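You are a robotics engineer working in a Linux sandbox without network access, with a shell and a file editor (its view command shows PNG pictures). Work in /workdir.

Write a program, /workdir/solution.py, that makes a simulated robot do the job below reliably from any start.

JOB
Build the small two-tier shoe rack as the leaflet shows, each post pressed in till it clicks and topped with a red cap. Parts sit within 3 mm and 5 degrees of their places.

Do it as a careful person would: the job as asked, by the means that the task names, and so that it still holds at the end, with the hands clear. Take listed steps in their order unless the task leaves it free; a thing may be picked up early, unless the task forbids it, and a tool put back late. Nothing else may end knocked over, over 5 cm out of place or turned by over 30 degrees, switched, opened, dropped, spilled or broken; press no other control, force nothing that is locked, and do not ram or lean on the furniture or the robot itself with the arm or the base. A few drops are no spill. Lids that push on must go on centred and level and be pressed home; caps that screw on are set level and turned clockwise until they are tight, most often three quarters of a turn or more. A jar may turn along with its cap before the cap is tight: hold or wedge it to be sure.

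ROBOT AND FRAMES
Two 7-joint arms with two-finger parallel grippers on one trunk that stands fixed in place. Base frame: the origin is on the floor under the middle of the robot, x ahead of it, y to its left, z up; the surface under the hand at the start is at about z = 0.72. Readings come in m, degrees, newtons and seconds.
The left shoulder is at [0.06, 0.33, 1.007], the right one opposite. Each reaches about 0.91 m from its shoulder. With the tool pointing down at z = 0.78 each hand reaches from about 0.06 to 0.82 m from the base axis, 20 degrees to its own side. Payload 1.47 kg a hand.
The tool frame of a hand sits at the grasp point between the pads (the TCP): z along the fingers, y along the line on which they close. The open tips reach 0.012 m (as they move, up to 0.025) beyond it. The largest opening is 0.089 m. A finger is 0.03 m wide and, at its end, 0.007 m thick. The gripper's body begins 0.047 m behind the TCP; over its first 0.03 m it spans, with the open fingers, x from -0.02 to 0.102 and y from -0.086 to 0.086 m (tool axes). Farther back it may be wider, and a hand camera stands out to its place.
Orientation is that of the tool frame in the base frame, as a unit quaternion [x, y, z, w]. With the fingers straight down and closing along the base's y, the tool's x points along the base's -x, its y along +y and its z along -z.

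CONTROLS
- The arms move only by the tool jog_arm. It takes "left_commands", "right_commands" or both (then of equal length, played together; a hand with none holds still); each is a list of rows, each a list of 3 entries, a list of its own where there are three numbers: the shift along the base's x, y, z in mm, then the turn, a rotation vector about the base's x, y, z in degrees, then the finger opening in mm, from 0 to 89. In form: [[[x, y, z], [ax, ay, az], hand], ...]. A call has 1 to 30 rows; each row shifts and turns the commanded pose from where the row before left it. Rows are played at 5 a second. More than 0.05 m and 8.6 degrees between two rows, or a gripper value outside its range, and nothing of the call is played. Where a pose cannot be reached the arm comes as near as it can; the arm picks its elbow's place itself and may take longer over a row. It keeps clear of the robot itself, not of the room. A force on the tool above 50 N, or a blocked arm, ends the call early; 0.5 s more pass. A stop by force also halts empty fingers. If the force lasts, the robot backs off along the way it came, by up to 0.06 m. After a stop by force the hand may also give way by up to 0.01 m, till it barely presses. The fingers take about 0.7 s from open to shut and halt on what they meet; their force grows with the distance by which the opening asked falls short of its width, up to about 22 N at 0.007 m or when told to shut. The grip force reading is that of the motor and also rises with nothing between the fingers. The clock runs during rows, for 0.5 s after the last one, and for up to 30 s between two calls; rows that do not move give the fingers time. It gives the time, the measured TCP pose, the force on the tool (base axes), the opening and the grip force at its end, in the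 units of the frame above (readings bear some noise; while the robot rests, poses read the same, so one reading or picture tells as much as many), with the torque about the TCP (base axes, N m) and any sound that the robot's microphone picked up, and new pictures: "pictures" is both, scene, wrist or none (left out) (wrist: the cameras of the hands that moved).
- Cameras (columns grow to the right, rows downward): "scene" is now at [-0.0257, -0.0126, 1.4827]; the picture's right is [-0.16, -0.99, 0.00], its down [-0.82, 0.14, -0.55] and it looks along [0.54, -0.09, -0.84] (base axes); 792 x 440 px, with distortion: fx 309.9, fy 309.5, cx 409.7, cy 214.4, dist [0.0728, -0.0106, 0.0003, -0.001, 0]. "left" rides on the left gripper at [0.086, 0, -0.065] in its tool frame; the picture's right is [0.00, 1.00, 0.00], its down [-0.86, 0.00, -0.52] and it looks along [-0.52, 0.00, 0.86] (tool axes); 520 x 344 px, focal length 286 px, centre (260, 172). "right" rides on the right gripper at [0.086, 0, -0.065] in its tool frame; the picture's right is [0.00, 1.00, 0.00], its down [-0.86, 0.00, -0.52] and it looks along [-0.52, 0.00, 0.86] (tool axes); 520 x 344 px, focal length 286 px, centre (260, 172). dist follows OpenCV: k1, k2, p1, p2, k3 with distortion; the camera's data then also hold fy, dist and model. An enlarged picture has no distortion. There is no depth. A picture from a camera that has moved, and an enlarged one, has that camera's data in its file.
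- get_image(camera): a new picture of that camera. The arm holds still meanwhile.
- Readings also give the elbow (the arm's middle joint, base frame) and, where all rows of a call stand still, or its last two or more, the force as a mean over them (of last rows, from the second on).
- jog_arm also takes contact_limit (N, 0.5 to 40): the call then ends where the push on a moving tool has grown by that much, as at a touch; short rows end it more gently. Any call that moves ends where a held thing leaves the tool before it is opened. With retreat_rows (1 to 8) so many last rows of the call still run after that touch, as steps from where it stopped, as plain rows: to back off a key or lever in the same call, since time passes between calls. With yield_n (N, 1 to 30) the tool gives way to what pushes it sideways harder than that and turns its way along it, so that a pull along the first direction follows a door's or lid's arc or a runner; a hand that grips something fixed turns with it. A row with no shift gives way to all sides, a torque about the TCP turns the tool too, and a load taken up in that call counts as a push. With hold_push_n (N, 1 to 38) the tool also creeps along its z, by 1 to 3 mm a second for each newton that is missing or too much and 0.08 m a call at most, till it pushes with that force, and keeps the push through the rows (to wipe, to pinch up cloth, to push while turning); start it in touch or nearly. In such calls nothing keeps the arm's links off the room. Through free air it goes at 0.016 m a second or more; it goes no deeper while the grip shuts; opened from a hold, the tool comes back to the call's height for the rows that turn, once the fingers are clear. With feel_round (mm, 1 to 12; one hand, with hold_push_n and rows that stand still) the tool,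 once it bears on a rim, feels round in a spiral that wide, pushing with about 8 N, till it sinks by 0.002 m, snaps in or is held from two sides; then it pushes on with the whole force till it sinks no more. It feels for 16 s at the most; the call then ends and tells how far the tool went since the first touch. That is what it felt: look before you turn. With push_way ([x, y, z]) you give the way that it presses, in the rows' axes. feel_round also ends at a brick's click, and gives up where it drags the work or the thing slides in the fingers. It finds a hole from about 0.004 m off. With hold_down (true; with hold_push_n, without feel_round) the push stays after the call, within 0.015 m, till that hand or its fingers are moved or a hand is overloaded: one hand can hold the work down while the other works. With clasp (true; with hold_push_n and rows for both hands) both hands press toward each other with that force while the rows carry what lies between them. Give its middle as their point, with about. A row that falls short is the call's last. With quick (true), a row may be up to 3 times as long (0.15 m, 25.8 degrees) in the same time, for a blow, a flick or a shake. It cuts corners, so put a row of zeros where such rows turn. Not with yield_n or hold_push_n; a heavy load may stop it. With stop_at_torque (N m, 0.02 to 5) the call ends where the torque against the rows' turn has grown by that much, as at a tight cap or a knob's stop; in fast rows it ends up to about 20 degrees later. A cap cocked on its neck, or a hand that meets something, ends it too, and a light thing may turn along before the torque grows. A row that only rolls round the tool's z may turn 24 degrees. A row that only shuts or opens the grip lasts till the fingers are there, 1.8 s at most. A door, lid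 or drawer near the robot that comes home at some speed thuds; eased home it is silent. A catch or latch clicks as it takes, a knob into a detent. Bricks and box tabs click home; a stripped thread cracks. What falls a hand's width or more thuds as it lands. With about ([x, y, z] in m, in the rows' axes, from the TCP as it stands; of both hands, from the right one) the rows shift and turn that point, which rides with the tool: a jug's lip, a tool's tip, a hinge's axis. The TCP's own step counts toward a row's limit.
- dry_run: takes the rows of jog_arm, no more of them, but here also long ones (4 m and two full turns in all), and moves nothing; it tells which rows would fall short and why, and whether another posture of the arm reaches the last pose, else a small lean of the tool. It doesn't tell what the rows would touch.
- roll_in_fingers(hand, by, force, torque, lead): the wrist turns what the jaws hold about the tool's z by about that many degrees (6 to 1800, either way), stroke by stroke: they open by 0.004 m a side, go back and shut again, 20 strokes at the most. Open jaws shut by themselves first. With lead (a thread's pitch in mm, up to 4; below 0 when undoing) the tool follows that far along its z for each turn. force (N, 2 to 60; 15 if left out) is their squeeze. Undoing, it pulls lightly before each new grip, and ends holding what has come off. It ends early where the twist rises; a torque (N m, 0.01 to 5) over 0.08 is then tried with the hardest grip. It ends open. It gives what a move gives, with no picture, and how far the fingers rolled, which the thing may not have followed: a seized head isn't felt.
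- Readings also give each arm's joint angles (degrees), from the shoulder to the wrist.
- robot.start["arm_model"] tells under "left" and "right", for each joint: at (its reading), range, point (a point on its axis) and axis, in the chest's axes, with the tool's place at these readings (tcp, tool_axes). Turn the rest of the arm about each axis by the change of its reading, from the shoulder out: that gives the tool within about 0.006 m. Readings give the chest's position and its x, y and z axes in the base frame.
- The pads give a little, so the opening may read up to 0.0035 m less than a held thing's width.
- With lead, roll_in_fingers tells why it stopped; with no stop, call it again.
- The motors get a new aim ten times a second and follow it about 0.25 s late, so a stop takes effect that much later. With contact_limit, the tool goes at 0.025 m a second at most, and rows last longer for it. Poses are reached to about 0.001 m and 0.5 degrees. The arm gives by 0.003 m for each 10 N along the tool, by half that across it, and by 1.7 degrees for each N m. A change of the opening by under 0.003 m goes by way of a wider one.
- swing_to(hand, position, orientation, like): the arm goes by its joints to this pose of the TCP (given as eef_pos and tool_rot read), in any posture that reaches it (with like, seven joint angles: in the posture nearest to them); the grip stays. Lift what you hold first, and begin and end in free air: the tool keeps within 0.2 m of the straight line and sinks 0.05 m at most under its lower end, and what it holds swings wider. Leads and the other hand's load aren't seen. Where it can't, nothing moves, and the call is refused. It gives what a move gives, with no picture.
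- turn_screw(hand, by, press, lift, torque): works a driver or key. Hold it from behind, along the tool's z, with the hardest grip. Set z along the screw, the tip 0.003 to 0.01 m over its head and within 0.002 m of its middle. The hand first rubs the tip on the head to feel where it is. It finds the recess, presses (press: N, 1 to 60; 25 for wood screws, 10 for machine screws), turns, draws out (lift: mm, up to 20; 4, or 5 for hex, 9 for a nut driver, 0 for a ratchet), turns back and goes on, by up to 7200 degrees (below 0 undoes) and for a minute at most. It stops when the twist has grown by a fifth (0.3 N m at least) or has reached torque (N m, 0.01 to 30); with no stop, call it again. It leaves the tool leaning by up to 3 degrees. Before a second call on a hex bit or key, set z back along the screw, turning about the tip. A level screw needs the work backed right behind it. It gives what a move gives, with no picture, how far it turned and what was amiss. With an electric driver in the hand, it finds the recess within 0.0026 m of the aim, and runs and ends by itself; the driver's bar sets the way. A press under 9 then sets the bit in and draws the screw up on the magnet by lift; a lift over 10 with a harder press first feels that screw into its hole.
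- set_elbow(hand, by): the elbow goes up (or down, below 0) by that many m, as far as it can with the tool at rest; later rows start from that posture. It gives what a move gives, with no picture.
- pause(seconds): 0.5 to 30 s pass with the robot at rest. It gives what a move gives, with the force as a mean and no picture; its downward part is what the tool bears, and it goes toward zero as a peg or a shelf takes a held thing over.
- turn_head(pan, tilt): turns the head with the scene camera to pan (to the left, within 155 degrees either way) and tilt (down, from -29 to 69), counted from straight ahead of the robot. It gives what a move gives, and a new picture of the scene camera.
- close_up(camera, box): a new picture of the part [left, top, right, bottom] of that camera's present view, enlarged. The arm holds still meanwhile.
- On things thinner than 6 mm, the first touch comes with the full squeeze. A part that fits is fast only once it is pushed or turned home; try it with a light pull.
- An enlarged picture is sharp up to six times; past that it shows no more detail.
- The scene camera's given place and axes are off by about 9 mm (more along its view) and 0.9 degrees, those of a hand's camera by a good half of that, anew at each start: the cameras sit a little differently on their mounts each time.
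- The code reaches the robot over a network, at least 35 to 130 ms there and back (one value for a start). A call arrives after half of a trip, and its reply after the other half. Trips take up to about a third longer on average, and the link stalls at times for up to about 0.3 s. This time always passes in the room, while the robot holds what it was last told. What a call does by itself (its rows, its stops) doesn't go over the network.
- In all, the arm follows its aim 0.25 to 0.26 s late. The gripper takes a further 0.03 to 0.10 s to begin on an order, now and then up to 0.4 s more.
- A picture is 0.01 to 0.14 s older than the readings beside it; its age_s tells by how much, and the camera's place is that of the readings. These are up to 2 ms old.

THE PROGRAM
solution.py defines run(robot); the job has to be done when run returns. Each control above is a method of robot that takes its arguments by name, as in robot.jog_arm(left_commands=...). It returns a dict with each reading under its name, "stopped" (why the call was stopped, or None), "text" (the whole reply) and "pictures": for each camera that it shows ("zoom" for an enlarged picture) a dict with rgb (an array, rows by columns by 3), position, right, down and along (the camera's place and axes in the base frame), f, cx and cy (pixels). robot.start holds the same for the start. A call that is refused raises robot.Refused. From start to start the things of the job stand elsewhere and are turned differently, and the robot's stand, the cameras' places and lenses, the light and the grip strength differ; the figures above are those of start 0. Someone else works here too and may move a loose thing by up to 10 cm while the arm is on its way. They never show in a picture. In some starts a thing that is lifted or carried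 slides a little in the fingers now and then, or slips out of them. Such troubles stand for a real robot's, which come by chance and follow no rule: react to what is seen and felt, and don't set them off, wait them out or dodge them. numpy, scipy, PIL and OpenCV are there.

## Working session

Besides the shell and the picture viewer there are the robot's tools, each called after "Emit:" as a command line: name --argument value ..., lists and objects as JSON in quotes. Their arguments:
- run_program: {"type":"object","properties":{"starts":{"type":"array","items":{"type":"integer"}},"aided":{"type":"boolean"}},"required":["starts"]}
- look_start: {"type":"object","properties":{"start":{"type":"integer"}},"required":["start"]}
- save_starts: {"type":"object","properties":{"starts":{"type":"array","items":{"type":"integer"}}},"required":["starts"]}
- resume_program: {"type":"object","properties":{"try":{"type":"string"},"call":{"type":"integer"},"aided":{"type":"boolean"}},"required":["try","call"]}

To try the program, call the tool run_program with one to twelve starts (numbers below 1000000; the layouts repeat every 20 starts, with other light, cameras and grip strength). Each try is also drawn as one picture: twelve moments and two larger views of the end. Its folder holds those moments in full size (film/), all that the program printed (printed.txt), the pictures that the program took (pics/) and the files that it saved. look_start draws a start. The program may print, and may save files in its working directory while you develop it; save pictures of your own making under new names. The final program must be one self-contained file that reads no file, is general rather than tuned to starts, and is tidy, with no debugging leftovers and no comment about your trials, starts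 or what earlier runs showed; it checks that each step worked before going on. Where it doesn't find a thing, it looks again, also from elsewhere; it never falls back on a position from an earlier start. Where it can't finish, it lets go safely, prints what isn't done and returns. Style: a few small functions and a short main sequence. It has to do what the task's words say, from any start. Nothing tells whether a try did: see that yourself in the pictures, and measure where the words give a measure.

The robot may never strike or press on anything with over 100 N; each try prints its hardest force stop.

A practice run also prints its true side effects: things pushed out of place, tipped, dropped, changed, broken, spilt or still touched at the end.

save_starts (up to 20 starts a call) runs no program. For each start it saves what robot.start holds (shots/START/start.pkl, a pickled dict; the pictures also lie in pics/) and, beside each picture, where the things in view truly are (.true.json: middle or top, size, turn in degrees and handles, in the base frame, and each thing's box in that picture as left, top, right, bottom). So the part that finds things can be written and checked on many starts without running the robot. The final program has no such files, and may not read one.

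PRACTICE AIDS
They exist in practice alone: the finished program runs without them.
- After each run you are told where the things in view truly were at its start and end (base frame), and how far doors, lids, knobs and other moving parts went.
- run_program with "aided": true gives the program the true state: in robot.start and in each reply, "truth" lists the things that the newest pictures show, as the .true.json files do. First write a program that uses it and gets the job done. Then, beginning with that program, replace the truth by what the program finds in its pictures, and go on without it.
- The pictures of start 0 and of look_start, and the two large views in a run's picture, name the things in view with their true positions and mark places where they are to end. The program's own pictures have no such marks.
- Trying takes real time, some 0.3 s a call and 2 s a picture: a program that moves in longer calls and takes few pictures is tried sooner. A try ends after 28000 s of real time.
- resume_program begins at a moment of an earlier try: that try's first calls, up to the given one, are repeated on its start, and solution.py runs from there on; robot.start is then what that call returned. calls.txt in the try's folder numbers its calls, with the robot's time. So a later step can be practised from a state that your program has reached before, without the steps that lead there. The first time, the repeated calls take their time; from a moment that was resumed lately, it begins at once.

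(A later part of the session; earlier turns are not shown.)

```bash
cd /workdir; ls; wc -l src/*.py; cat build.sh; cat wrap.py
```

```text
__pycache__
build.sh
cal0.pkl
cl.py
dev.py
e.py
e1.py
ed.py
ev.py
final_017.py
final_026.py
geo.py
geo2.py
geo3.py
harness.py
harness2.py
harness3.py
harness4.py
hb.py
lay.py
lg.sh
m.jpg
m.png
mc.py
mont.py
off.py
pics
pr.sh
rack.py
res.py
runs
shots
show.py
solution.py
src
src_021
src_023
src_025
src_030
src_034
start0
states.pkl
t1.py
t10.py
t11.py
t12.py
t13.py
t14.py
t15.py
t16.py
t17.py
t18.py
t19.py
t2.py
t20.py
t21.py
t22.py
t23.py
t24.py
t25.py
t26.py
t27.py
t28.py
t29.py
t3.py
t30.py
t31.py
t32.py
t33.py
t34.py
t4.py
t5.py
t6.py
t7.py
t8.py
t9.py
vis0.py
wrap.py
  240 src/1_parts.py
  449 src/2_vision.py
  206 src/3_arms.py
  230 src/4_bench.py
  230 src/5_plan.py
  500 src/6_job.py
 1855 total
#!/bin/bash
# build.sh [dev|final]
cd /workdir; cat src/[1-6]_*.py > rack.py
if [ "$1" = final ]; then cp rack.py solution.py; else cat > solution.py <<'F'
import sys; sys.path.insert(0,'/workdir')
from wrap import run
F
fi
python3 -c "import ast;ast.parse(open('rack.py').read())"
"""Development wrapper: logs calls, estimates against the truth, and overlays."""
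import pickle,time,traceback,os,numpy as np,cv2,rack
from rack import *
OUT=None; CALLS=[]; TRUTH={}; N=[0]; T=[0]; DIR='.'; B=[None]; LAST={}
KIND={k.name:k for k in STEPS}
def log(*a):
    OUT.write(f'{N[0]:3d} {T[0]:4.0f} '+' '.join(str(x) for x in a)+'\n'); OUT.flush()
def state(b):
    c=b.bench
    return dict(rack=c.rack,origin=c.origin,leaflet=c.leaflet,built=[(k.name,s) for k,s in c.built],doubtful=[(k.name,s) for k,s in c.doubtful],loose=[(p.kind.name,p.pose.copy()) for p in c.loose],mounts=dict(b.rig.mounts),taken=[(p.kind.name,p.pose.copy()) for p in c.taken],
                load=b.load and (b.load.part.kind.name,b.load.grip.copy(),b.load.hand.side,b.load.place.copy(),b.load.grasp.copy()),asked=[h.asked for h in b.rig.hands])
def restore(b,s):
    c=b.bench; c.rack,c.origin,c.leaflet=s['rack'],s['origin'],s['leaflet']; c.built=[(KIND[k],i) for k,i in s['built']]; c.loose=[Part(KIND[k],p) for k,p in s['loose']]; c.doubtful={(KIND[k],i) for k,i in s.get('doubtful',[])}; b.rig.mounts=s['mounts']; c.taken=[Part(KIND[k],p) for k,p in s.get('taken',[])]
    L=s['load'] and (s['load']+('left',pose(),pose()))[:5]; b.load=L and Load(b.rig.hand(L[2]),Part(KIND[L[0]],pose()),L[1],L[3],L[4])
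    for h,a in zip(b.rig.hands,s['asked']): h.asked=a
def slim(r):
    r=dict(r); P={}
    for k,v in (r.get('pictures') or {}).items():
        os.makedirs(f'{DIR}/v',exist_ok=True); cv2.imwrite(f'{DIR}/v/{N[0]:03d}_{k}.jpg',v['rgb'][...,::-1],[1,97,cv2.IMWRITE_JPEG_SAMPLING_FACTOR,cv2.IMWRITE_JPEG_SAMPLING_FACTOR_444]); P[k]={a:b for a,b in v.items() if a!='rgb'}
    r['pictures']=P; return r
class Proxy:
    def __init__(s,robot): s.r=robot; s.start=robot.start; s.Refused=robot.Refused; CALLS.append(('start',{},slim(robot.start),None))
    def __getattr__(s,name):
        def f(**k):
            st=B[0] and state(B[0])
            try: r=getattr(s.r,name)(**k)
            except s.Refused as e: N[0]+=1; log('  REFUSED',name,str(e)[:200]); CALLS.append((name,k,{},st)); raise
            N[0]+=1; T[0]=r.get('time',T[0]); CALLS.append((name,k,slim(r),st))
            if r.get('pictures') and 'truth' in r: TRUTH['t']=r['truth']
            odd=[l for l in r['text'].split('\n') if l and not l.startswith(('left_','right_','left joints','right joints','time','chest','head')) and 'has an f' not in l and 'as much as was asked' not in l and l!='heard: snap' and 'since the first touch' not in l]
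            if odd: log('  !',name,' | '.join(odd)[:230])
            if N[0]%50==0: pickle.dump(CALLS,open(f'{DIR}/calls.pkl','wb'))
            return r
        return f
def mm(v): return np.round(np.array(v)*1000,1).tolist()
def err(name,T):
    L=[t for t in TRUTH.get('t',[]) if name in t['name']]
    if not L: return ''
    t=min(L,key=lambda t:norm(np.array(t['centre'])-T[:3,3])); d=T[:3,3]-t['centre']+((0,0,.021) if name=='tier' else 0*Z)
    return f"err{mm(d)}"+(f" y{t['yaw']:.0f}" if name in('rail','rod') else '')+(f" t{t['tilt']}" if t['tilt'] and name!='rod' else '')
def desc(T):
    el=np.degrees(np.arcsin(np.clip(T[2,0],-1,1)))
    return f'{np.round(T[:3,3]*1000).astype(int).tolist()}'+(f' az{np.degrees(np.arctan2(T[1,0],T[0,0])):.1f}' if abs(el)<80 else '')+f' el{el:.0f}'+(f' r{np.degrees(np.arctan2(T[2,1],T[2,2])):.0f}' if abs(el)<45 and T[2,2]<.9 else '')
def tool(T): return f'yaw{(np.degrees(np.arctan2(-T[0,1],T[1,1])))%360:.0f} tilt{np.degrees(np.arcsin(T[2,0])):.0f}'+(f' roll{np.degrees(np.arcsin(T[2,1])):.0f}' if abs(T[2,1])>.05 else '')
def J(h): return 'J'+str(np.round(h.reading('joint angles')).astype(int).tolist()).replace(' ','')
def draw(items,v,g=.7):
    im=(255*(v.rgb[...,::-1]/255.)**g).astype(np.uint8).copy(); im[v.covered>0]=im[v.covered>0]*.75+(50,0,0)
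    for shape,T in items:
        seen=inv(v.pose)@T; e=match_edges(shape,v,seen,.002); ok=(abs(e.misfit(v,seen))<np.maximum(.0008,e.scale))&(e.strength>0)
        for p,o in zip(v.pixels(apply(seen,e.points)),ok): cv2.circle(im,tuple(np.round(p*16).astype(int)),14,(0,255,0) if o else (255,0,255),-1,cv2.LINE_AA,4)
    return im
def save(tag,items,views):
    for k,v in enumerate(views): cv2.imwrite(f'{DIR}/dbg_{N[0]:03d}_{tag}{k}.jpg',draw(items,v))
def hook(owner,name,after=None,before=None,always=None):
    f=getattr(owner,name)
    def g(*a,**k):
        if before: before(*a,**k)
        try: r=f(*a,**k)
        except Setback:
            if always: always(*a,**k)
            raise
        if after: after(r,*a,**k)
        return r
    setattr(owner,name,g)
def install():
    Kind.__repr__=lambda k:k.name; Shape.__repr__=lambda k:"shape"; np.set_printoptions(legacy="1.25",suppress=True)
    hook(View,'__init__',lambda r,v,p,m:setattr(v,'rgb',p['rgb']))
    hook(Builder,'__init__',lambda r,b,*a:B.__setitem__(0,b))
    hook(rack,'support',lambda r,shape,frame,views,among=None,*a:among or LAST.update(s=r,shape=shape,frame=frame,views=views))
    hook(Setback,'__init__',lambda r,s,m:log('SETBACK',m))
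    def cal(r,b,views,ms,*a):
        if len(ms)>1 or r<.65: log('  cal',f'{r:.2f}',mm(b.rack[:3,3]),desc(b.rack),err('tier',b.rack),{c[0]:mm(b.rig.mounts[c][:3,3]) for c in ms} if len(ms)>1 else ''); save('cal',[(b.rack_shape(),b.rack)],views)
    hook(Bench,'calibrate',cal)
    hook(Bench,'find_leaflet',lambda r,b,v:support(LEAFLET,b.leaflet,[v])>.8 or log('  leaflet',desc(b.leaflet),f"{LAST['s']:.2f}"))
    def sur0(b,v,*a): LAST['loose']=list(b.loose)
    def sur(r,b,v,*a):
        f=lambda p:f"{p.kind.name}{np.round(p.pose[:2,3]*1000).astype(int).tolist()}".replace(' ','')+(f'{np.degrees(np.arctan2(p.pose[1,0],p.pose[0,0])):.0f}' if p.kind is RAIL else '')
        log('survey',v.camera,*['+'+f(p) for p in b.loose if p not in LAST['loose']],*['-'+f(p) for p in LAST['loose'] if p not in b.loose],'missing',[b.missing(k) for k in STEPS])
        v.cluttered=v.mask([]); save('survey',[(p.shape,p.pose) for p in b.loose],[v])
    hook(Bench,'survey',sur,sur0)
    def ch(r,b,p,goals): LAST['choice']=f"{p.kind.name} {b.bench.next_seat()[1]} {r[0].hand.side} {r[0].cost:.2f} {desc(r[0].part.pose)} {tool(r[0].grasp)} {'' if r[1] is None else 'via '+desc(r[1])}"
    hook(Builder,'choose',ch)
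    hook(rack,'refit',lambda r,p,views,*a:len(views)>1 and LAST.update(lv=views))
    def ex0(b,p):
        q=p; v=LAST.get('lv',[]); LAST['seen']=f"look {support(q.shape,q.pose,v):.2f} {err(q.kind.name,q.pose)}"; save('look',[(q.shape,q.pose)],v)
    hook(Builder,'examine',lambda r,b,p,*a:ex0(b,p),None,lambda b,p,*a:(ex0(b,p),log('  ',desc(p.pose),LAST['seen'])))
    hook(Builder,'choose',None,None,lambda b,p,*a:log('  ',desc(p.pose),LAST['seen']))
    hook(Builder,'pick',lambda r,b,p:log('  picked',LAST['last'],p.hand.reading('opening'),J(p.hand)),lambda b,p:log('PICK',LAST['choice'],LAST['seen']))
    def ml0(b): LAST['grip']=b.load.grip.copy()
    def ml(r,b):
        if not b.load: return
        p=b.load.part; h=b.load.hand; g=inv(h.pose)@p.pose; v=LAST['views']
        log('  held',*[f'{support(p.kind.shape,p.pose,[x]):.2f}' for x in v],'slid',mm(g[:3,3]-LAST['grip'][:3,3]),f"{turn_between(LAST['grip'],g)[1]:.1f}",err(p.kind.name,p.pose),tool(h.pose),J(h))
        save('held',[(p.kind.shape,p.pose)],v)
    hook(Builder,'measure_load',ml,ml0,lambda b:ml(0,b))
    hook(Hand,'lower',lambda r,h,d,force,step:r or log('    touch',mm(h.pose[2,3]),force))
    def mv(r,h,*t,**k):
        if not r or distance(h.pose,t[-1])>.004: log('    short',h.side,mm(h.pose[:3,3]-t[-1][:3,3]),f'{norm(turn_between(h.pose,t[-1])):.1f}',J(h))
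    hook(Hand,'move',mv)
    hook(Builder,'pressed_home',lambda r,b,t:LAST.update(pr=f"{r} {mm(b.load.hand.pose[:3,3]-t[:3,3])} F{b.load.hand.reading('contact_force').tolist()}") or r or log('  pressed',LAST['pr']))
    def sd(r,b,k,s,views):
        if len(views)==1: LAST.setdefault('rev',[]).append(f'{k.name[:2]}{r:.2f}'); return
        log('  set',LAST.pop('pr',''),'conf',f"{r:.2f}",err(k.name,b.rack@k.seats[s]),'rack',mm(b.rack[:2,3]-b.origin[:2,3])); save('conf',[(k.shape,LAST['frame'])],LAST['views'])
    hook(Bench,'seated',sd)
    hook(Builder,'review',lambda r,b:log('review',*[x for x in LAST.pop('rev',[]) if float(x[2:])<.7]))
    def fr(r,b,views):
        e=err('tier',b.rack)
        if r<.75 or (e and max(map(abs,eval(e.split(']')[0][3:]+']')[:2]))>1.6): log('  follow',f'{r:.2f}',e); save('fol',[(b.rack_shape(),b.rack)],views)
    hook(Bench,'follow_rack',fr)
    hook(Hand,'press',lambda r,h,f,*a,**k:LAST.get('z',0)-h.pose[2,3]>.003 and log('    pressed on',mm(LAST['z']-h.pose[2,3]),k),lambda h,f,*a,**k:LAST.update(z=h.pose[2,3]))
    def st(r,b,h,p):
        LAST['last']=f"last {LAST['s']:.2f}"
        save('last',[(p.shape,LAST['frame'])],LAST['views'])
    hook(Builder,'still_there',st)
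    hook(Builder,'comes_free',lambda r,b,c:log('  free',r,b.load.hand.reading('mean force'),mm(b.load.hand.pose[2,3])))
    hook(Builder,'press_on',lambda r,b,p,f,*a:log('  FELT',p.kind.name,r,LAST.pop('lvl','')))
    hook(Hand,'press',lambda r,h,f,*a,**k:LAST.update(lvl=mm(h.pose[2,3])))
    hook(Planner,'way_clear',lambda r,pl,p:log('  DRAG',p.kind.name,desc(p.pose),r is not None and mm(r)))
DROPS={}
def drops(plan):
    """plan: {kind name: [(nth pick, phase), ...]}; opens the fingers for a moment to stand in for a slip."""
    count={}; due=[None]; mv=Hand.move
    def before(b,p):
        k=p.part.kind.name; count[k]=count.get(k,0)+1; due[0]=dict(plan.get(k,[])).get(count[k]); LAST['moves']=0
    hook(Builder,'pick',None,before)
    def move(h,*t,step=0.04):
        b=B[0]
        if not(b and b.load and due[0] is not None): return mv(h,*t,step=step)
        LAST['moves']+=1; n,share=due[0]
        if LAST['moves']!=n: return mv(h,*t,step=step)
        due[0]=None; poses=h.route(t,step); k=max(1,int(share*(len(poses)-1)))
        rows=[[(1000*(q[:3,3]-p[:3,3])).tolist(),turn_between(p,q).tolist(),0 if i<k-1 else 1000*b.load.part.kind.width+6] for i,(p,q) in enumerate(zip(poses[:k+1],poses[1:k+1]))]
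        rows+=[[[0,0,0],[0,0,0],rows[-1][2]]]*2+[[[0,0,0],[0,0,0],0]]*3
        for i in range(0,len(rows),30): h.rig.call('jog_arm',**{h.side+'_commands':rows[i:i+30]})
        h.fingers(0); log('DROP',b.load.part.kind.name,n,share,mm(h.pose[:3,3]-b.bench.rack[:3,3])); LAST['dropped']=b.load.part.kind.name; return False
    Hand.move=move
    def sur(r,b,v,kind):
        if LAST.get('dropped') and v.camera=='scene':
            L=[t for t in TRUTH.get('t',[]) if kind.name in t['name'] and min(distance(pose(t['centre']),b.rack@s) for s in kind.seats)>.01 and (t['tilt']>(12 if kind is ROD else 1) or abs(t['centre'][2]-b.board-kind.heights[0])>.002 or kind is not POST and min([distance(pose(t['centre']),p.pose) for p in b.loose]+[1])>.01)]
            if L: log('  true',*[f"{mm(np.array(t['centre'])-b.rack[:3,3])}y{t['yaw']:.0f}t{t['tilt']}" for t in L]); LAST['dropped']=None
    hook(Bench,'survey',sur)
def run(robot,main=None):
    global OUT
    OUT=open(f'{DIR}/log.txt','w'); install(); DROPS and drops(DROPS); t=time.time(); c=time.process_time()
    try: (main or rack.run)(Proxy(robot))
    except Exception: log(traceback.format_exc()[-1500:]); print('CRASH')
    finally:
        log('END real',round(time.time()-t),'cpu',round(time.process_time()-c)); pickle.dump(CALLS,open(f'{DIR}/calls.pkl','wb'))
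```

```bash
cd /workdir; cat src/1_parts.py src/2_*.py
```

```text
"""Builds the two-tier shoe rack in the leaflet's order: posts, rails, rods, caps.

Parts are found by fitting their outlines to the pictures. Each is looked at before it is
taken, measured again in the fingers, lowered gently into its place and then checked.
Lengths are in metres, angles in degrees, and a pose is a 4 x 4 matrix.
"""
from contextlib import suppress
from copy import copy
from dataclasses import dataclass, field, replace
from functools import cached_property, partial
from itertools import permutations, product

import cv2
import numpy as np
from numpy.linalg import inv, norm
from scipy import ndimage
from scipy.spatial.transform import Rotation


class Setback(Exception):
    """A step went wrong in a way that a fresh look and another try may mend."""


# ---------------------------------------------------------------- geometry

X, Y, Z = np.eye(3)


def pose(position=(0, 0, 0), turn=(0, 0, 0)):
    frame = np.eye(4)
    frame[:3, :3] = Rotation.from_rotvec(turn, degrees=True).as_matrix()
    frame[:3, 3] = position
    return frame


def pose_of_axes(position, *axes):
    frame = pose(position)
    frame[:3, :3] = Rotation.from_matrix(np.column_stack(axes)).as_matrix()
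    return frame


def lying_pose(position, along):
    """The pose with x along this line and y level."""
    across = unit(np.cross(Z, along))
    return pose_of_axes(position, along, across, np.cross(along, across))


def apply(frame, points):
    return np.asarray(points) @ np.swapaxes(frame[..., :3, :3], -1, -2) + frame[..., None, :3, 3]


def shifted(frame, shift):
    moved = frame.copy()
    moved[..., :3, 3] += shift
    return moved


def turn_between(start, end):
    return Rotation.from_matrix(end[:3, :3] @ start[:3, :3].T).as_rotvec(degrees=True)


def towards(start, end, share):
    """The pose that lies this share of the way from start to end."""
    turned = pose(turn=share * turn_between(start, end)) @ shifted(start, -start[:3, 3])
    return shifted(turned, (1 - share) * start[:3, 3] + share * end[:3, 3])


def distance(one, other):
    return norm(one[:3, 3] - other[:3, 3])


def unit(vectors):
    return vectors / np.maximum(norm(vectors, axis=-1, keepdims=True), 1e-9)


def dot(a, b):
    return (a * b).sum(-1)


def box(xs, ys, zs):
    return np.array(list(product(xs, ys, zs)), float)


def chain(start, end, radius, step=0.012):
    """A row of balls, each as (x, y, z, radius)."""
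    centres = np.linspace(start, end, int(norm(np.subtract(end, start)) / step) + 2)
    return np.column_stack([centres, np.full(len(centres), radius)])


def ring(count=24):
    angles = np.linspace(0, 2 * np.pi, count, endpoint=False)
    return np.outer(np.cos(angles), Y) + np.outer(np.sin(angles), Z)


def lathe(*profile):
    """The corners of a body of revolution about x, from (x, radius) pairs."""
    return np.vstack([x * X + radius * ring() for x, radius in profile])


# ---------------------------------------------------------------- the parts


@dataclass(eq=False)
class Shape:
    """What a camera sees of a thing."""
    pieces: list                                # convex bodies whose outline shows
    blanks: list = field(default_factory=list)  # convex bodies that only hide
    marks: list = field(default_factory=list)   # edges on its faces: (point, tangent, facing)
    colour: str = "dark"


@dataclass(eq=False)
class Kind:
    """A kind of part. Its long axis is x, about its middle."""
    name: str
    shape: Shape
    half: float       # half its length
    radius: float
    width: float      # where it is gripped, at the least
    opening: float    # of the fingers, before and after
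    pinch: float      # where along x it is gripped
    depth: float      # how far the fingertips go down past that point
    slack: float      # how much less will do where they meet something
    engage: float     # how far it slides into its place
    push: float       # the force that sets it home, N
    heights: tuple    # of its middle over the board as it rests: as delivered, then elsewhere
    seats: list       # its places, in the lower tier's frame
    looseness: tuple = (1.5, 4)  # how far it may lean and turn from a guess at how it lies
    round: bool = True
    holder: list = field(default_factory=list)  # the stand it comes in, as balls about its foot

    @property
    def bulk(self):
        """A box round it, as its x, y and z ranges."""
        return [((-self.half, self.half), *[(-self.radius, self.radius)] * 2)]


@dataclass(eq=False)
class Part:
    kind: Kind
    pose: np.ndarray

    @property
    def stands(self):
        return abs(self.pose[2, 0]) > 0.9

    @property
    def roll(self):
        """How far a rail is rolled from upright, in quarter turns from -1 to 2."""
        quarters = round(np.arctan2(self.pose[2, 1], self.pose[2, 2]) / (np.pi / 2))
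        return 0 if self.kind.round else (quarters + 1) % 4 - 1

    @property
    def shape(self):
        return STANDING_POST if self.kind is POST and self.stands else self.kind.shape

    def bodies(self):
        return [apply(self.pose, body) for body in self.shape.pieces + self.shape.blanks]

    def spine(self):
        """Its two ends and its middle."""
        return apply(self.pose, np.outer((-1, 0, 1), self.kind.half * X))

    def balls(self):
        reach = self.kind.half - self.kind.radius / 2
        return chain(*apply(self.pose, [-reach * X, reach * X]), self.kind.radius)


UPRIGHT = pose(turn=-90 * Y)
HALF_TURN = pose(turn=180 * Z)
CORNERS = [(0.105, 0.14), (-0.105, 0.14), (0.105, -0.14), (-0.105, -0.14)]
NOTCHES = (0.066, 0.022, -0.022, -0.066)
NOTCH_HALF = 0.0086
ROD_STEEL = 0.1365  # half the length of a rod between its black tips


def tier_shape():
    """The lower tier, about the point on the board under its middle."""
    bar = np.vstack([box((-0.116, 0.116), (-0.0108, 0.0108), (0.024,)),
                     box((-0.115, 0.115), (-0.01, 0.01), (0.0012,)),
                     box((-0.1177, 0.1177), (-0.0108, 0.0108), (0.004, 0.0222)),
                     box((-0.116, 0.116), (-0.0126, 0.0126), (0.004, 0.0222))])
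    socket = apply(UPRIGHT, lathe((0.022, 0.0127), (0.0413, 0.0127), (0.042, 0.012)))
    return Shape([bar + y * Y for y in (-0.14, 0.14)] + [socket + (x, y, 0) for x, y in CORNERS],
                 [box((x - 0.006, x + 0.006), (-0.128, 0.128), (0.007, 0.019)) for x in NOTCHES])


def post_shape():
    return Shape([lathe((-0.0815, 0.0054), (-0.0795, 0.0074), (-0.0645, 0.0074)),
                  lathe((-0.0645, 0.0114), (-0.0615, 0.0114), (-0.053, 0.0096)),
                  lathe((-0.053, 0.0096), (0.0405, 0.0096)),
                  lathe((0.039, 0.0096), (0.042, 0.0114), (0.0455, 0.0114)),
                  lathe((0.0455, 0.0074), (0.0795, 0.0074), (0.0815, 0.0054))])


def rail_shape():
    """A rail with its notches on top, open towards +y."""
    ends = sorted([-0.118, 0.118] + [x + s * NOTCH_HALF for x in NOTCHES for s in (-1, 1)])
    side, top = 0.0131, 0.0105
    pieces = [box((ends[0], ends[-1]), (-side, side), (-top, -0.003)),
              box((ends[0], ends[-1]), (-side, -0.003), (-top, top))]
    return Shape(pieces + [box(ends[i:i + 2], (-side, side), (-top, top)) for i in range(0, 10, 2)])


def rod_shape():
    """A steel rod, known by its two black tips."""
    tips = [lathe((s * ROD_STEEL, 0.0063), (s * 0.1417, 0.0063), (s * 0.1427, 0.0053)) for s in (-1, 1)]
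    marks = [(s * ROD_STEEL * X + 0.0062 * out, np.cross(out, -s * X), out)
             for s in (-1, 1) for out in ring(32)]
    return Shape(tips, [lathe((-ROD_STEEL, 0.0061), (ROD_STEEL, 0.0061))], marks)


def cap_shape():
    """A cap, open towards -x."""
    return Shape([lathe((-0.0116, 0.0119), (0.006, 0.0119), (0.0085, 0.0108), (0.0102, 0.0084),
                        (0.0113, 0.0056), (0.012, 0.001))], colour="red")


TIER = tier_shape()
STANDING_POST = Shape(post_shape().pieces[1:])  # its foot is down a hole
LEAFLET = Shape([box((0, 0.002), (-0.21, 0.21), (0, 0.297))], colour="pale")
POST = Kind("post", post_shape(), half=0.0815, radius=0.0114, width=0.0148, opening=0.036,
            pinch=0.0625, depth=0.015, slack=0.009, engage=0.017, push=9,
            heights=(0.0825, 0.0114, 0.0004, 0.03), looseness=(8, 4),
            seats=[pose((x, y, 0.1065)) @ UPRIGHT for x, y in CORNERS],
            holder=[chain((-0.03, y, 0.009), (0.03, y, 0.009), 0.009) for y in (-0.008, 0.008)])
RAIL = Kind("rail", rail_shape(), half=0.118, radius=0.013, width=0.021, opening=0.032,
            pinch=0, depth=0.009, slack=0.012, engage=0.036, push=7,
            heights=(0.0108, -0.0002, 0.022, 0.0315), round=False,
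            seats=[pose((0, 0.14, 0.163), 180 * Z), pose((0, -0.14, 0.163))])
ROD = Kind("rod", rod_shape(), half=0.1427, radius=0.0063, width=0.0122, opening=0.026,
           pinch=0, depth=0.013, slack=0.009, engage=0.014, push=5,
           heights=(0.016, 0.0063, -0.0047, 0.028, 0.18),
           seats=[pose((x, 0, 0.1663), 90 * Z) for x in NOTCHES],
           holder=[chain((x, -0.018, 0.008), (x, 0.018, 0.008), 0.008) for x in (-0.09, 0.09)])
CAP = Kind("cap", cap_shape(), half=0.0116, radius=0.012, width=0.0236, opening=0.036,
           pinch=0, depth=0.0095, slack=0.006, engage=0.014, push=10,
           heights=(0.0116, 0.0006, 0.185), looseness=(1.5, 20),
           seats=[pose((x, y, 0.1855)) @ UPRIGHT for x, y in CORNERS])
STEPS = (POST, RAIL, ROD, CAP)


# ---------------------------------------------------------------- fitting outlines to pictures

EDGE_NOISE = 0.0004
REACHES = (0.008, 0.004, 0.002, 0.0012)              # how far edges are sought, round by round
FLAT_SLACK = (0.01, 0.01, 0.0002, 0.05, 0.05, 3)     # how well a resting thing's pose is known,
FIRM_GRIP = (0.0007, 0.0002, 0.0015, 0.1, 0.4, 0.1)  # a held one's,
SLID_GRIP = (0.008, 0.0003, 0.008, 0.2, 0.4, 0.2)    # once it has slid between the pads,
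SWUNG_GRIP = (0.008, 0.0003, 0.008, 0.2, 8, 0.2)     # and once it has also swung


class View:
    """An undistorted picture, its camera's pose, and what spoils parts of it."""

    def __init__(self, picture, mount):
        rgb = picture["rgb"].astype(np.float32)
        self.light = {"dark": cv2.GaussianBlur(rgb.mean(2), (0, 0), 0.8),
                      "red": cv2.GaussianBlur(100 - 100 * redness(rgb), (0, 0), 0.8),
                      "pale": cv2.GaussianBlur(255 - rgb[..., 2], (0, 0), 0.8)}
        self.colourful = np.ptp(rgb, axis=2) > 0.28 * rgb.max(2) + 10
        self.size = np.array(rgb.shape[1::-1])
        self.focal = picture["f"]
        self.centre = np.array([picture["cx"], picture["cy"]]) - 0.5
        self.given = camera_pose(picture)
        self.pose = self.given @ mount
        self.covered = self.mask([])    # by the robot
        self.cluttered = self.mask([])  # by other parts
        self.printed = self.mask([])    # with pictures of parts, which a search must pass over

    def pixels(self, points):
        """Where points of the camera's frame show."""
        return self.centre + self.focal * points[..., :2] / np.maximum(points[..., 2:], 0.01)

    def project(self, points):
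        return self.pixels((points - self.pose[:3, 3]) @ self.pose[:3, :3])

    def point_at(self, pixel, height):
        ray = self.pose[:3, :3] @ np.append((pixel - self.centre) / self.focal, 1)
        return self.pose[:3, 3] + ray * (height - self.pose[2, 3]) / ray[2]

    def mask(self, outlines, grow=0):
        mask = np.zeros(self.size[::-1], np.uint8)
        for corners in outlines:
            hull = cv2.convexHull(np.clip(corners * 16, -1e7, 1e7).astype(np.int32))
            cv2.fillConvexPoly(mask, hull, 1, shift=4)
        return cv2.dilate(mask, np.ones((2 * grow + 1,) * 2, np.uint8))

    def shows(self, points):
        """Whether these points lie in the picture with nothing known in the way."""
        return not sample(self.covered | self.cluttered, self.project(points), 1).any()

    def mask_of(self, bodies, grow=2):
        ahead = [b for b in bodies if ((b - self.pose[:3, 3]) @ self.pose[:3, 2]).max() > 0.01]
        return self.mask([self.project(body) for body in ahead], grow)

    @cached_property
    def darkness(self):
        """How much darker each spot is than the ground around it, from 0 to 1."""
        width = int(0.09 * self.focal / (self.pose[2, 3] - 0.7)) | 1
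        grey = self.light["dark"] + 1
        ground = cv2.morphologyEx(grey, cv2.MORPH_CLOSE, np.ones((width, width), np.uint8))
        return 1 - grey / ground

    @cached_property
    def edge_maps(self):
        """For each of 16 directions, how steeply the picture turns lighter that way near by."""
        down, right = np.gradient(np.log(self.light["dark"] + 15))
        steep, angle = np.hypot(down, right), np.arctan2(down, right)
        width = 2 * round(0.0025 * self.focal / (self.pose[2, 3] - 0.65)) + 1
        return np.array([cv2.dilate(steep * (np.cos(angle - way) > 0.94), np.ones((width, width)))
                         for way in np.arange(16) * np.pi / 8])


def camera_pose(picture):
    return pose_of_axes(picture["position"], picture["right"], picture["down"], picture["along"])


def redness(rgb):
    red, green, blue = np.moveaxis(rgb, -1, 0)
    return (red - np.maximum(green, blue)) / (red + 12)


def sample(image, pixels, outside=0, order=0):
    return ndimage.map_coordinates(image, [pixels[..., 1], pixels[..., 0]], order=order,
                                   cval=outside)


def hull_samples(corners, pixels, spacing=3):
    """Evenly spaced points on a convex body's outline, with their outward normals."""
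    first = cv2.convexHull(pixels.astype(np.float32), returnPoints=False)[:, 0]
    second = np.roll(first, -1)
    sides = pixels[second] - pixels[first]
    run = np.append(0, np.cumsum(norm(sides, axis=1)))
    spacing = max(spacing, run[-1] / 400)
    steps = np.arange(spacing / 2, run[-1], spacing)
    k = np.searchsorted(run, steps) - 1
    share = ((steps - run[k]) / np.diff(run)[k])[:, None]
    points = corners[first[k]] * (1 - share) + corners[second[k]] * share
    return points, unit(sides[k, ::-1] * (1, -1))


def visible_edges(shape, view, seen):
    """The shape's points on edges that should show, and their normals to the light side."""
    def shows(points):
        return view.pixels(apply(seen, points))

    points, normals = map(np.vstack, zip(*[hull_samples(p, shows(p)) for p in shape.pieces]))
    spoilt = view.mask([shows(body) for body in shape.pieces + shape.blanks])
    if shape.colour == "dark":
        spoilt |= view.cluttered
    free = sample(spoilt, shows(points) + 2.5 * normals, 1) == 0
    points, normals = points[free], normals[free]
    if shape.marks:
        at, tangent, facing = np.swapaxes(np.array(shape.marks, float), 0, 1)
        front = dot(unit(facing), unit(inv(seen)[:3, 3] - at)) > 0.2
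        along = unit(shows(at + 1e-4 * tangent) - shows(at))
        points = np.vstack([points, at[front]])
        normals = np.vstack([normals, along[front, ::-1] * (-1, 1)])
< truncated lines 360-392 >
...ints)), merit.argmax(1) + 1
    rise = np.nan_to_num(profile[:, 3:] - profile[:, :-3])
    a, b, c = (rise[rows, k + i] for i in (-1, 0, 1))
    offset = offsets[k] + 0.25 * np.clip((a - c) / np.minimum(a - 2 * b + c, -1e-6), -4, 4)
    strength = np.where(merit[rows, k - 1] > 0.035, slope[rows, k], 0)
    return Edges(points, normals, pixels + offset[:, None] * normals, scale, strength)


def align(shape, views, model, slack, reaches, matched=None):
    """Finds the unknowns for which model(unknowns), the shape's pose in each camera, fits best.

    Each round matches edges within its reach; the first uses those given as matched, if any.
    """
    values, ones = np.zeros(len(slack)), np.eye(len(slack))
    for reach in reaches:
        found = matched or [match_edges(shape, view, seen, reach)
                            for view, seen in zip(views, model(values * slack))]
        matched = None
        worth = np.concatenate([(e.strength > 0) * min(1, 40 / max(len(e.scale), 1)) for e in found])

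        def misfits(guess):
            return np.concatenate([edges.misfit(view, seen) for edges, view, seen
                                   in zip(found, views, model(guess * slack))]) / EDGE_NOISE

        for _ in range(3):
            now = misfits(values)
            slopes = np.array([(misfits(values + 1e-3 * one) - now) / 1e-3 for one in ones])
            weighted = slopes * worth / (1 + (now * EDGE_NOISE * 4 / reach) ** 2)
            values = values - np.linalg.solve(weighted @ slopes.T + ones, weighted @ now + values)
    return values * slack


def support(shape, frame, views, among=None):
    """The share of the shape's visible edges, or of those picked, that the pictures bear out."""
    agree = []
    for view in views:
        seen = inv(view.pose) @ frame
        edges = match_edges(shape, view, seen, 0.002)
        close = abs(edges.misfit(view, seen)) < np.maximum(0.0008, edges.scale)
        score = close * np.minimum(edges.strength / 0.05, 1)
        agree += list(score[among(edges)] if among else score)
    return sum(agree) / max(len(agree), 6 if among else 12)


def nudge(values):
    return pose(values[:3], values[3:6])


def fit(shape, start, views, slack, axes=None, reaches=REACHES):
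    """Refines a pose. The slack is three shifts and three turns, in the given axes."""
    axes = pose(start[:3, 3]) if axes is None else axes
    held, cameras = inv(axes) @ start, [inv(view.pose) @ axes for view in views]

    def model(values):
        moved = nudge(values) @ held
        return [camera @ moved for camera in cameras]

    return axes @ nudge(align(shape, views, model, np.array(slack), reaches)) @ held


def best_fit(shape, starts, views, slack, enough=0.8, **options):
    """Fits from one start after another until one is good. Gives the best pose and its support."""
    best = None, -1
    for start in starts:
        frame = fit(shape, start, views, slack, **options)
        best = max(best, (frame, support(shape, frame, views)), key=lambda found: found[1])
        if best[1] >= enough:
            break
    return best


# ---------------------------------------------------------------- searching pictures


def grid(middle, half_x, half_y, height, step=0.003):
    xs, ys = (np.arange(-half, half, step) for half in (half_x, half_y))
    return box(xs + middle[0], ys + middle[1], (height,))


def edge_score(view, points, tangent, outward, clear=0.14):
    """For each row of points, how clearly the picture turns lighter outward across it, 0 to 1."""
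    pixels = view.project(points)
    step, out = (view.project(points + 1e-3 * way[:, None]) - pixels for way in (tangent, outward))
    normal = step[..., ::-1] * (1, -1)
    normal *= np.sign(dot(normal, out))[..., None]
    way = np.round(np.arctan2(normal[..., 1], normal[..., 0]) * 8 / np.pi) % 16
    steep = ndimage.map_coordinates(view.edge_maps, [way, pixels[..., 1], pixels[..., 0]], order=0)
    unknown = sample(view.cluttered, pixels + 3 * unit(normal))
    return np.where(unknown, 0.4, np.minimum(steep / clear, 1)).mean(1)


def stick_scores(kind, view, middles, stance):
    """How well the picture's edges show the flanks and the ends of sticks with these middles."""
    corners = np.vstack(Part(kind, shifted(stance, -stance[:3, 3])).bodies())
    axis, sight = np.tile(stance[:3, 0], (len(middles), 1)), middles - view.pose[:3, 3]
    side = unit(np.cross(axis, sight))
    tip, facing = unit(np.cross(sight, side)), np.cross(axis, side)
    along = np.outer(np.linspace(-0.8, 0.8, 12), kind.half * axis[0])

    def line(out, sign):
        points = middles + out * side * (out * side @ corners.T).max(1, keepdims=True)
        return edge_score(view, points[:, None] + along, axis, sign * side,
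                          0.07 if kind is ROD else 0.14)

    def end(outward):
        corner = corners[(outward @ corners.T).argmax(1)]
        points = middles + corner - dot(corner, side)[:, None] * side
        return edge_score(view, points[:, None], side, outward)

    ends = [end(tip), end(-tip)]
    if kind is not ROD:
        return (line(1, 1) + line(-1, -1)) / 2, np.mean(ends, axis=0)
    # On shiny steel any two edges count that run all along it, and so do the tips' inner ends.
    lines = np.sort([line(out, sign) for out in (-1, 0, 1) for sign in (1, -1)], axis=0)
    ends += [edge_score(view, (middles + s * ROD_STEEL * axis + kind.radius * facing)[:, None],
                        side, -s * axis) for s in (1, -1)]
    return lines[-2:].mean(0), np.mean(ends, axis=0)


def stick_guesses(kind, view, middles, stances, count):
    """The likeliest poses of a stick with dark ends, from its possible middles and orientations."""
    dark = np.uint8((view.darkness > 0.3) & (view.covered == 0))
    bare = dark & (view.cluttered == 0)
    scored = []
    for stance in stances:
        spots, axis = middles, stance[:3, 0]
        reach, top = (kind.half - 0.003) * axis, 0.006 * (1 - abs(axis[2])) * Z
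        for end in (reach, -reach):
            spots = spots[sample(dark, view.project(spots + end + top)) > 0]
        probes = np.linspace(-reach, reach, 2 if kind is ROD else 8) + top
        spots = spots[sample(bare, view.project(spots[:, None] + probes)).mean(1) >= 0.5]
        if len(spots):
            flanks, ends = stick_scores(kind, view, spots, stance)
            scores = flanks * ends if kind is ROD else 0.8 * flanks + 0.2 * ends
            scored += [(scores[k], shifted(stance, spots[k])) for k in np.flatnonzero(scores > 0.45)]
    guesses = []
    for _, frame in sorted(scored, key=lambda entry: -entry[0]):
        if all(distance(frame, other) > 0.02 for other in guesses):
            guesses.append(frame)
        if len(guesses) == count:
            break
    return guesses


def belief(part, view):
    """How sure it is that a part fitted to a view is real; over 0.5 it is taken to be."""
    kind, share = part.kind, support(part.shape, part.pose, [view])
    if kind is CAP:
        return share + 0.1
    if kind is ROD:
        tips = support(part.shape, part.pose, [view], lambda e: abs(e.points[:, 0]) > ROD_STEEL + 0.001)
        flanks = stick_scores(ROD, view, part.pose[None, :3, 3], part.pose)[0][0]
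        return share * flanks - (0.1 if tips > 0.5 else 0.3)
    inside = view.mask_of(part.bodies(), 0) > 0
    shown = inside & (view.covered == 0) & (view.cluttered == 0)
    if (shown.sum() <= 0.5 * inside.sum() or np.percentile(view.darkness[shown], 25) < 0.2
            or view.colourful[shown].mean() > 0.5):
        return 0
    ends = support(part.shape, part.pose, [view], lambda e: abs(e.points[:, 0]) > 0.75 * kind.half)
    if kind is POST and not part.stands:  # it may lie across other things, which hide its ends
        return 0.7 * share + 0.3 * ends - 0.15
    if kind is RAIL:  # without its very ends, it may lie elsewhere along the same line
        faces = [support(part.shape, part.pose, [view], lambda e: e.points[:, 0] * s > kind.half - 0.001)
                 for s in (-1, 1)]
        return min(share, ends) + 0.2 * sum(faces) - 0.25
    return min(share, ends)


def red_guesses(view, height):
    """The middles of red blobs of a cap's size."""
    red = (view.light["red"] < 58) & (view.covered == 0) & (view.printed == 0)
    _, _, stats, centres = cv2.connectedComponentsWithStats(red.astype(np.uint8))
    spots = []
    for (_, _, width, tall, area), centre in zip(stats[1:], centres[1:]):
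        spot = view.point_at(centre, height)
        size = np.sqrt(area) * ((spot - view.pose[:3, 3]) @ view.pose[:3, 2]) / view.focal
        if 0.009 < size < 0.042 and area > 0.3 * max(width, tall) ** 2:
            spots.append(spot)
    return spots


def cap_end_agrees(frame, view):
    """Whether the end of a cap that faces the camera shows a dark bore just if it should."""
    facing = frame[:3, 0] @ unit(view.pose[:3, 3] - frame[:3, 3])
    bore, rim = (np.median(sample(view.light["dark"], view.project(apply(frame, lathe((x, radius))))))
                 for x, radius in [(np.sign(facing) * CAP.half, r) for r in (0.005, 0.0095)])
    return abs(facing) < 0.3 or (bore < 0.7 * rim) == (facing < 0)


def notch_evidence(frame, views):
    """How much more uneven a rail's face looks where its notches should be than beside them."""
    evidence = []
    for view in views:
        _, side, top = unit(view.pose[:3, 3] - frame[:3, 3]) @ frame[:3, :3]
        tracks = [(0.0075, 0.0105), (-0.0075, 0.0105)] if top > 0.6 * side else [
            (0.0131, 0.006), (0.0131, -0.007)]
        pixels = view.project(apply(frame, [[box(x + np.linspace(-0.011, 0.011, 23), (y,), (z,))
                                             for x in NOTCHES] for y, z in tracks]))
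        uneven = np.ptp(np.log(sample(view.light["dark"], pixels, order=1) + 15), axis=-1)
        shown = (sample(view.covered, pixels, 1).max((0, 2)) == 0) & (max(top, side) > 0.25)
        evidence += list((uneven[0] - uneven[1])[shown])
    return np.median(evidence) if len(evidence) > 1 else 0


def refit(part, views, board):
    """The loose part as these views show it, and its support. It takes two to tell its height."""
    kind, frames, stereo = part.kind, [part.pose], len(views) > 1

    def fitted(start, rise):
        lean, turn = (0.3, 0.1) if Part(kind, start).stands else kind.looseness
        return fit(part.shape, start, views, (0.01, 0.01, rise, lean, lean, turn))

    def merit(frame):
        if kind is CAP:
            return (support(kind.shape, frame, views) + 0.03 * frame[2, 0]
                    + 0.25 * sum(cap_end_agrees(frame, view) for view in views))
        if kind is RAIL:
            return (support(kind.shape, frame, views) + 0.25 * min(notch_evidence(frame, views), 0.6)
                    - 0.05 * bool(Part(kind, frame).roll))
        return support(part.shape, frame, views)

    if kind is POST and not part.stands:
        frames.append(part.pose @ HALF_TURN)
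    if kind is RAIL:
        level = shifted(lying_pose(part.pose[:3, 3], part.pose[:3, 0]), -0.0026 * (part.roll % 2) * Z)
        frames = [shifted(level @ turn @ pose(turn=90 * roll * X), 0.0026 * (roll % 2) * Z)
                  for turn in (pose(), HALF_TURN) for roll in range(4)]
    if kind is CAP and stereo:
        stances = [UPRIGHT, inv(UPRIGHT)] + [pose(turn=yaw * Z) for yaw in range(0, 360, 30)]
        frames = [shifted(stance, part.pose[:3, 3]) for stance in stances]
    frame = max((fitted(start, 0.01 if stereo else 0.0002) for start in frames), key=merit)
    drop = min((frame[2, 3] - board - height for height in kind.heights), key=abs)
    if stereo and abs(drop) < 0.002:
        frame = fitted(shifted(frame, -drop * Z), 0.0002)
    return Part(kind, frame), support(part.shape, frame, views)


def look_alikes(part, eye):
    """Poses that look much like the part's from this eye but lie aside, lower, higher or aslant."""
    upward = (eye - part.pose[:3, 3]) / (eye[2] - part.pose[2, 3])
    shifts = [0 * X, -upward, upward, X, -X, Y, -Y, 2.2 * upward]
    poses = [shifted(part.pose, 0.011 * shift) for shift in shifts]
    if part.kind is CAP or part.stands:
        return poses
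    for first, second in sorted(permutations((-0.011, 0, 0.012, 0.026, 0.045), 2), key=norm):
        tail, head = part.spine()[::2] + np.outer((first, second), upward)
        poses.append(lying_pose((tail + head) / 2, unit(head - tail)))
    return poses


def pin_down(part, views, eye, board):
    """The part as two close views show it, or None. Each view may be off by a few millimetres."""
    best, most = None, 0.4
    for start in look_alikes(part, eye):
        seen, share = refit(Part(part.kind, start), views, board)
        if share > most:
            singles = [Part(part.kind, fit(seen.shape, seen.pose, [view], (0.002,) * 3 + (0.1,) * 3,
                                           reaches=(0.005, 0.002, 0.0012))) for view in views]
            apart = np.mean([support(one.shape, one.pose, [view]) for one, view in zip(singles, views)])
            if (share > 0.62 or apart > 0.8) and max(map(belief, singles, views)) > 0.5:
                best, most = seen, share
        if most > 0.8:
            break
    return best


def fit_held(shape, start, views, slack, pads, reaches):
    """Like fit, but each view may also be a little off to one side. Gives the support too."""
    def placed(values):
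        return pads @ nudge(values) @ inv(pads) @ start

    def model(values):
        frame = placed(values)
        return [shifted(inv(view.pose) @ frame, aside * X) for view, aside in zip(views, values[6:])]

    values = align(shape, views, model, np.append(slack, (0.0002, 0.001)[:len(views)]), reaches)
    mended = [copy(view) for view in views]
    for view, aside in zip(mended, values[6:]):
        view.pose = view.pose @ pose(-aside * X)
    return placed(values), support(shape, placed(values), mended)


def held_pose(kind, tool, grip, views):
    """A held part's pose and its support. A fit in which it has moved must be clearly better."""
    pads, best, most = tool @ pose(0.013 * Z), tool @ grip, -1
    slides = product((0, 0.006, -0.006, 0.013, -0.013), (0, 0.005, 0.011, 0.017), (0,))
    swings = product((0, 0.012, -0.012, 0.03, -0.03), (0, 0.01), (0, 6, -6, 14, -14))
    for slack, handicap, slips, reaches in ((FIRM_GRIP, 0, [(0, 0, 0)], REACHES[1:]),
                                            (SLID_GRIP, 0.05, slides, REACHES[1:]),
                                            (SWUNG_GRIP, 0.11, swings, REACHES)):
        for x, z, swing in sorted(slips, key=lambda slip: norm(np.multiply(slip, (100, 100, 0.15)))):
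            if most > 0.95 - handicap:
                break
            start = pads @ pose((x, 0, z), swing * Y) @ inv(pads) @ tool @ grip
            frame, share = fit_held(kind.shape, start, views, slack, pads, reaches)
            if share - handicap > most:
                best, most = frame, share - handicap
    return best, most
```

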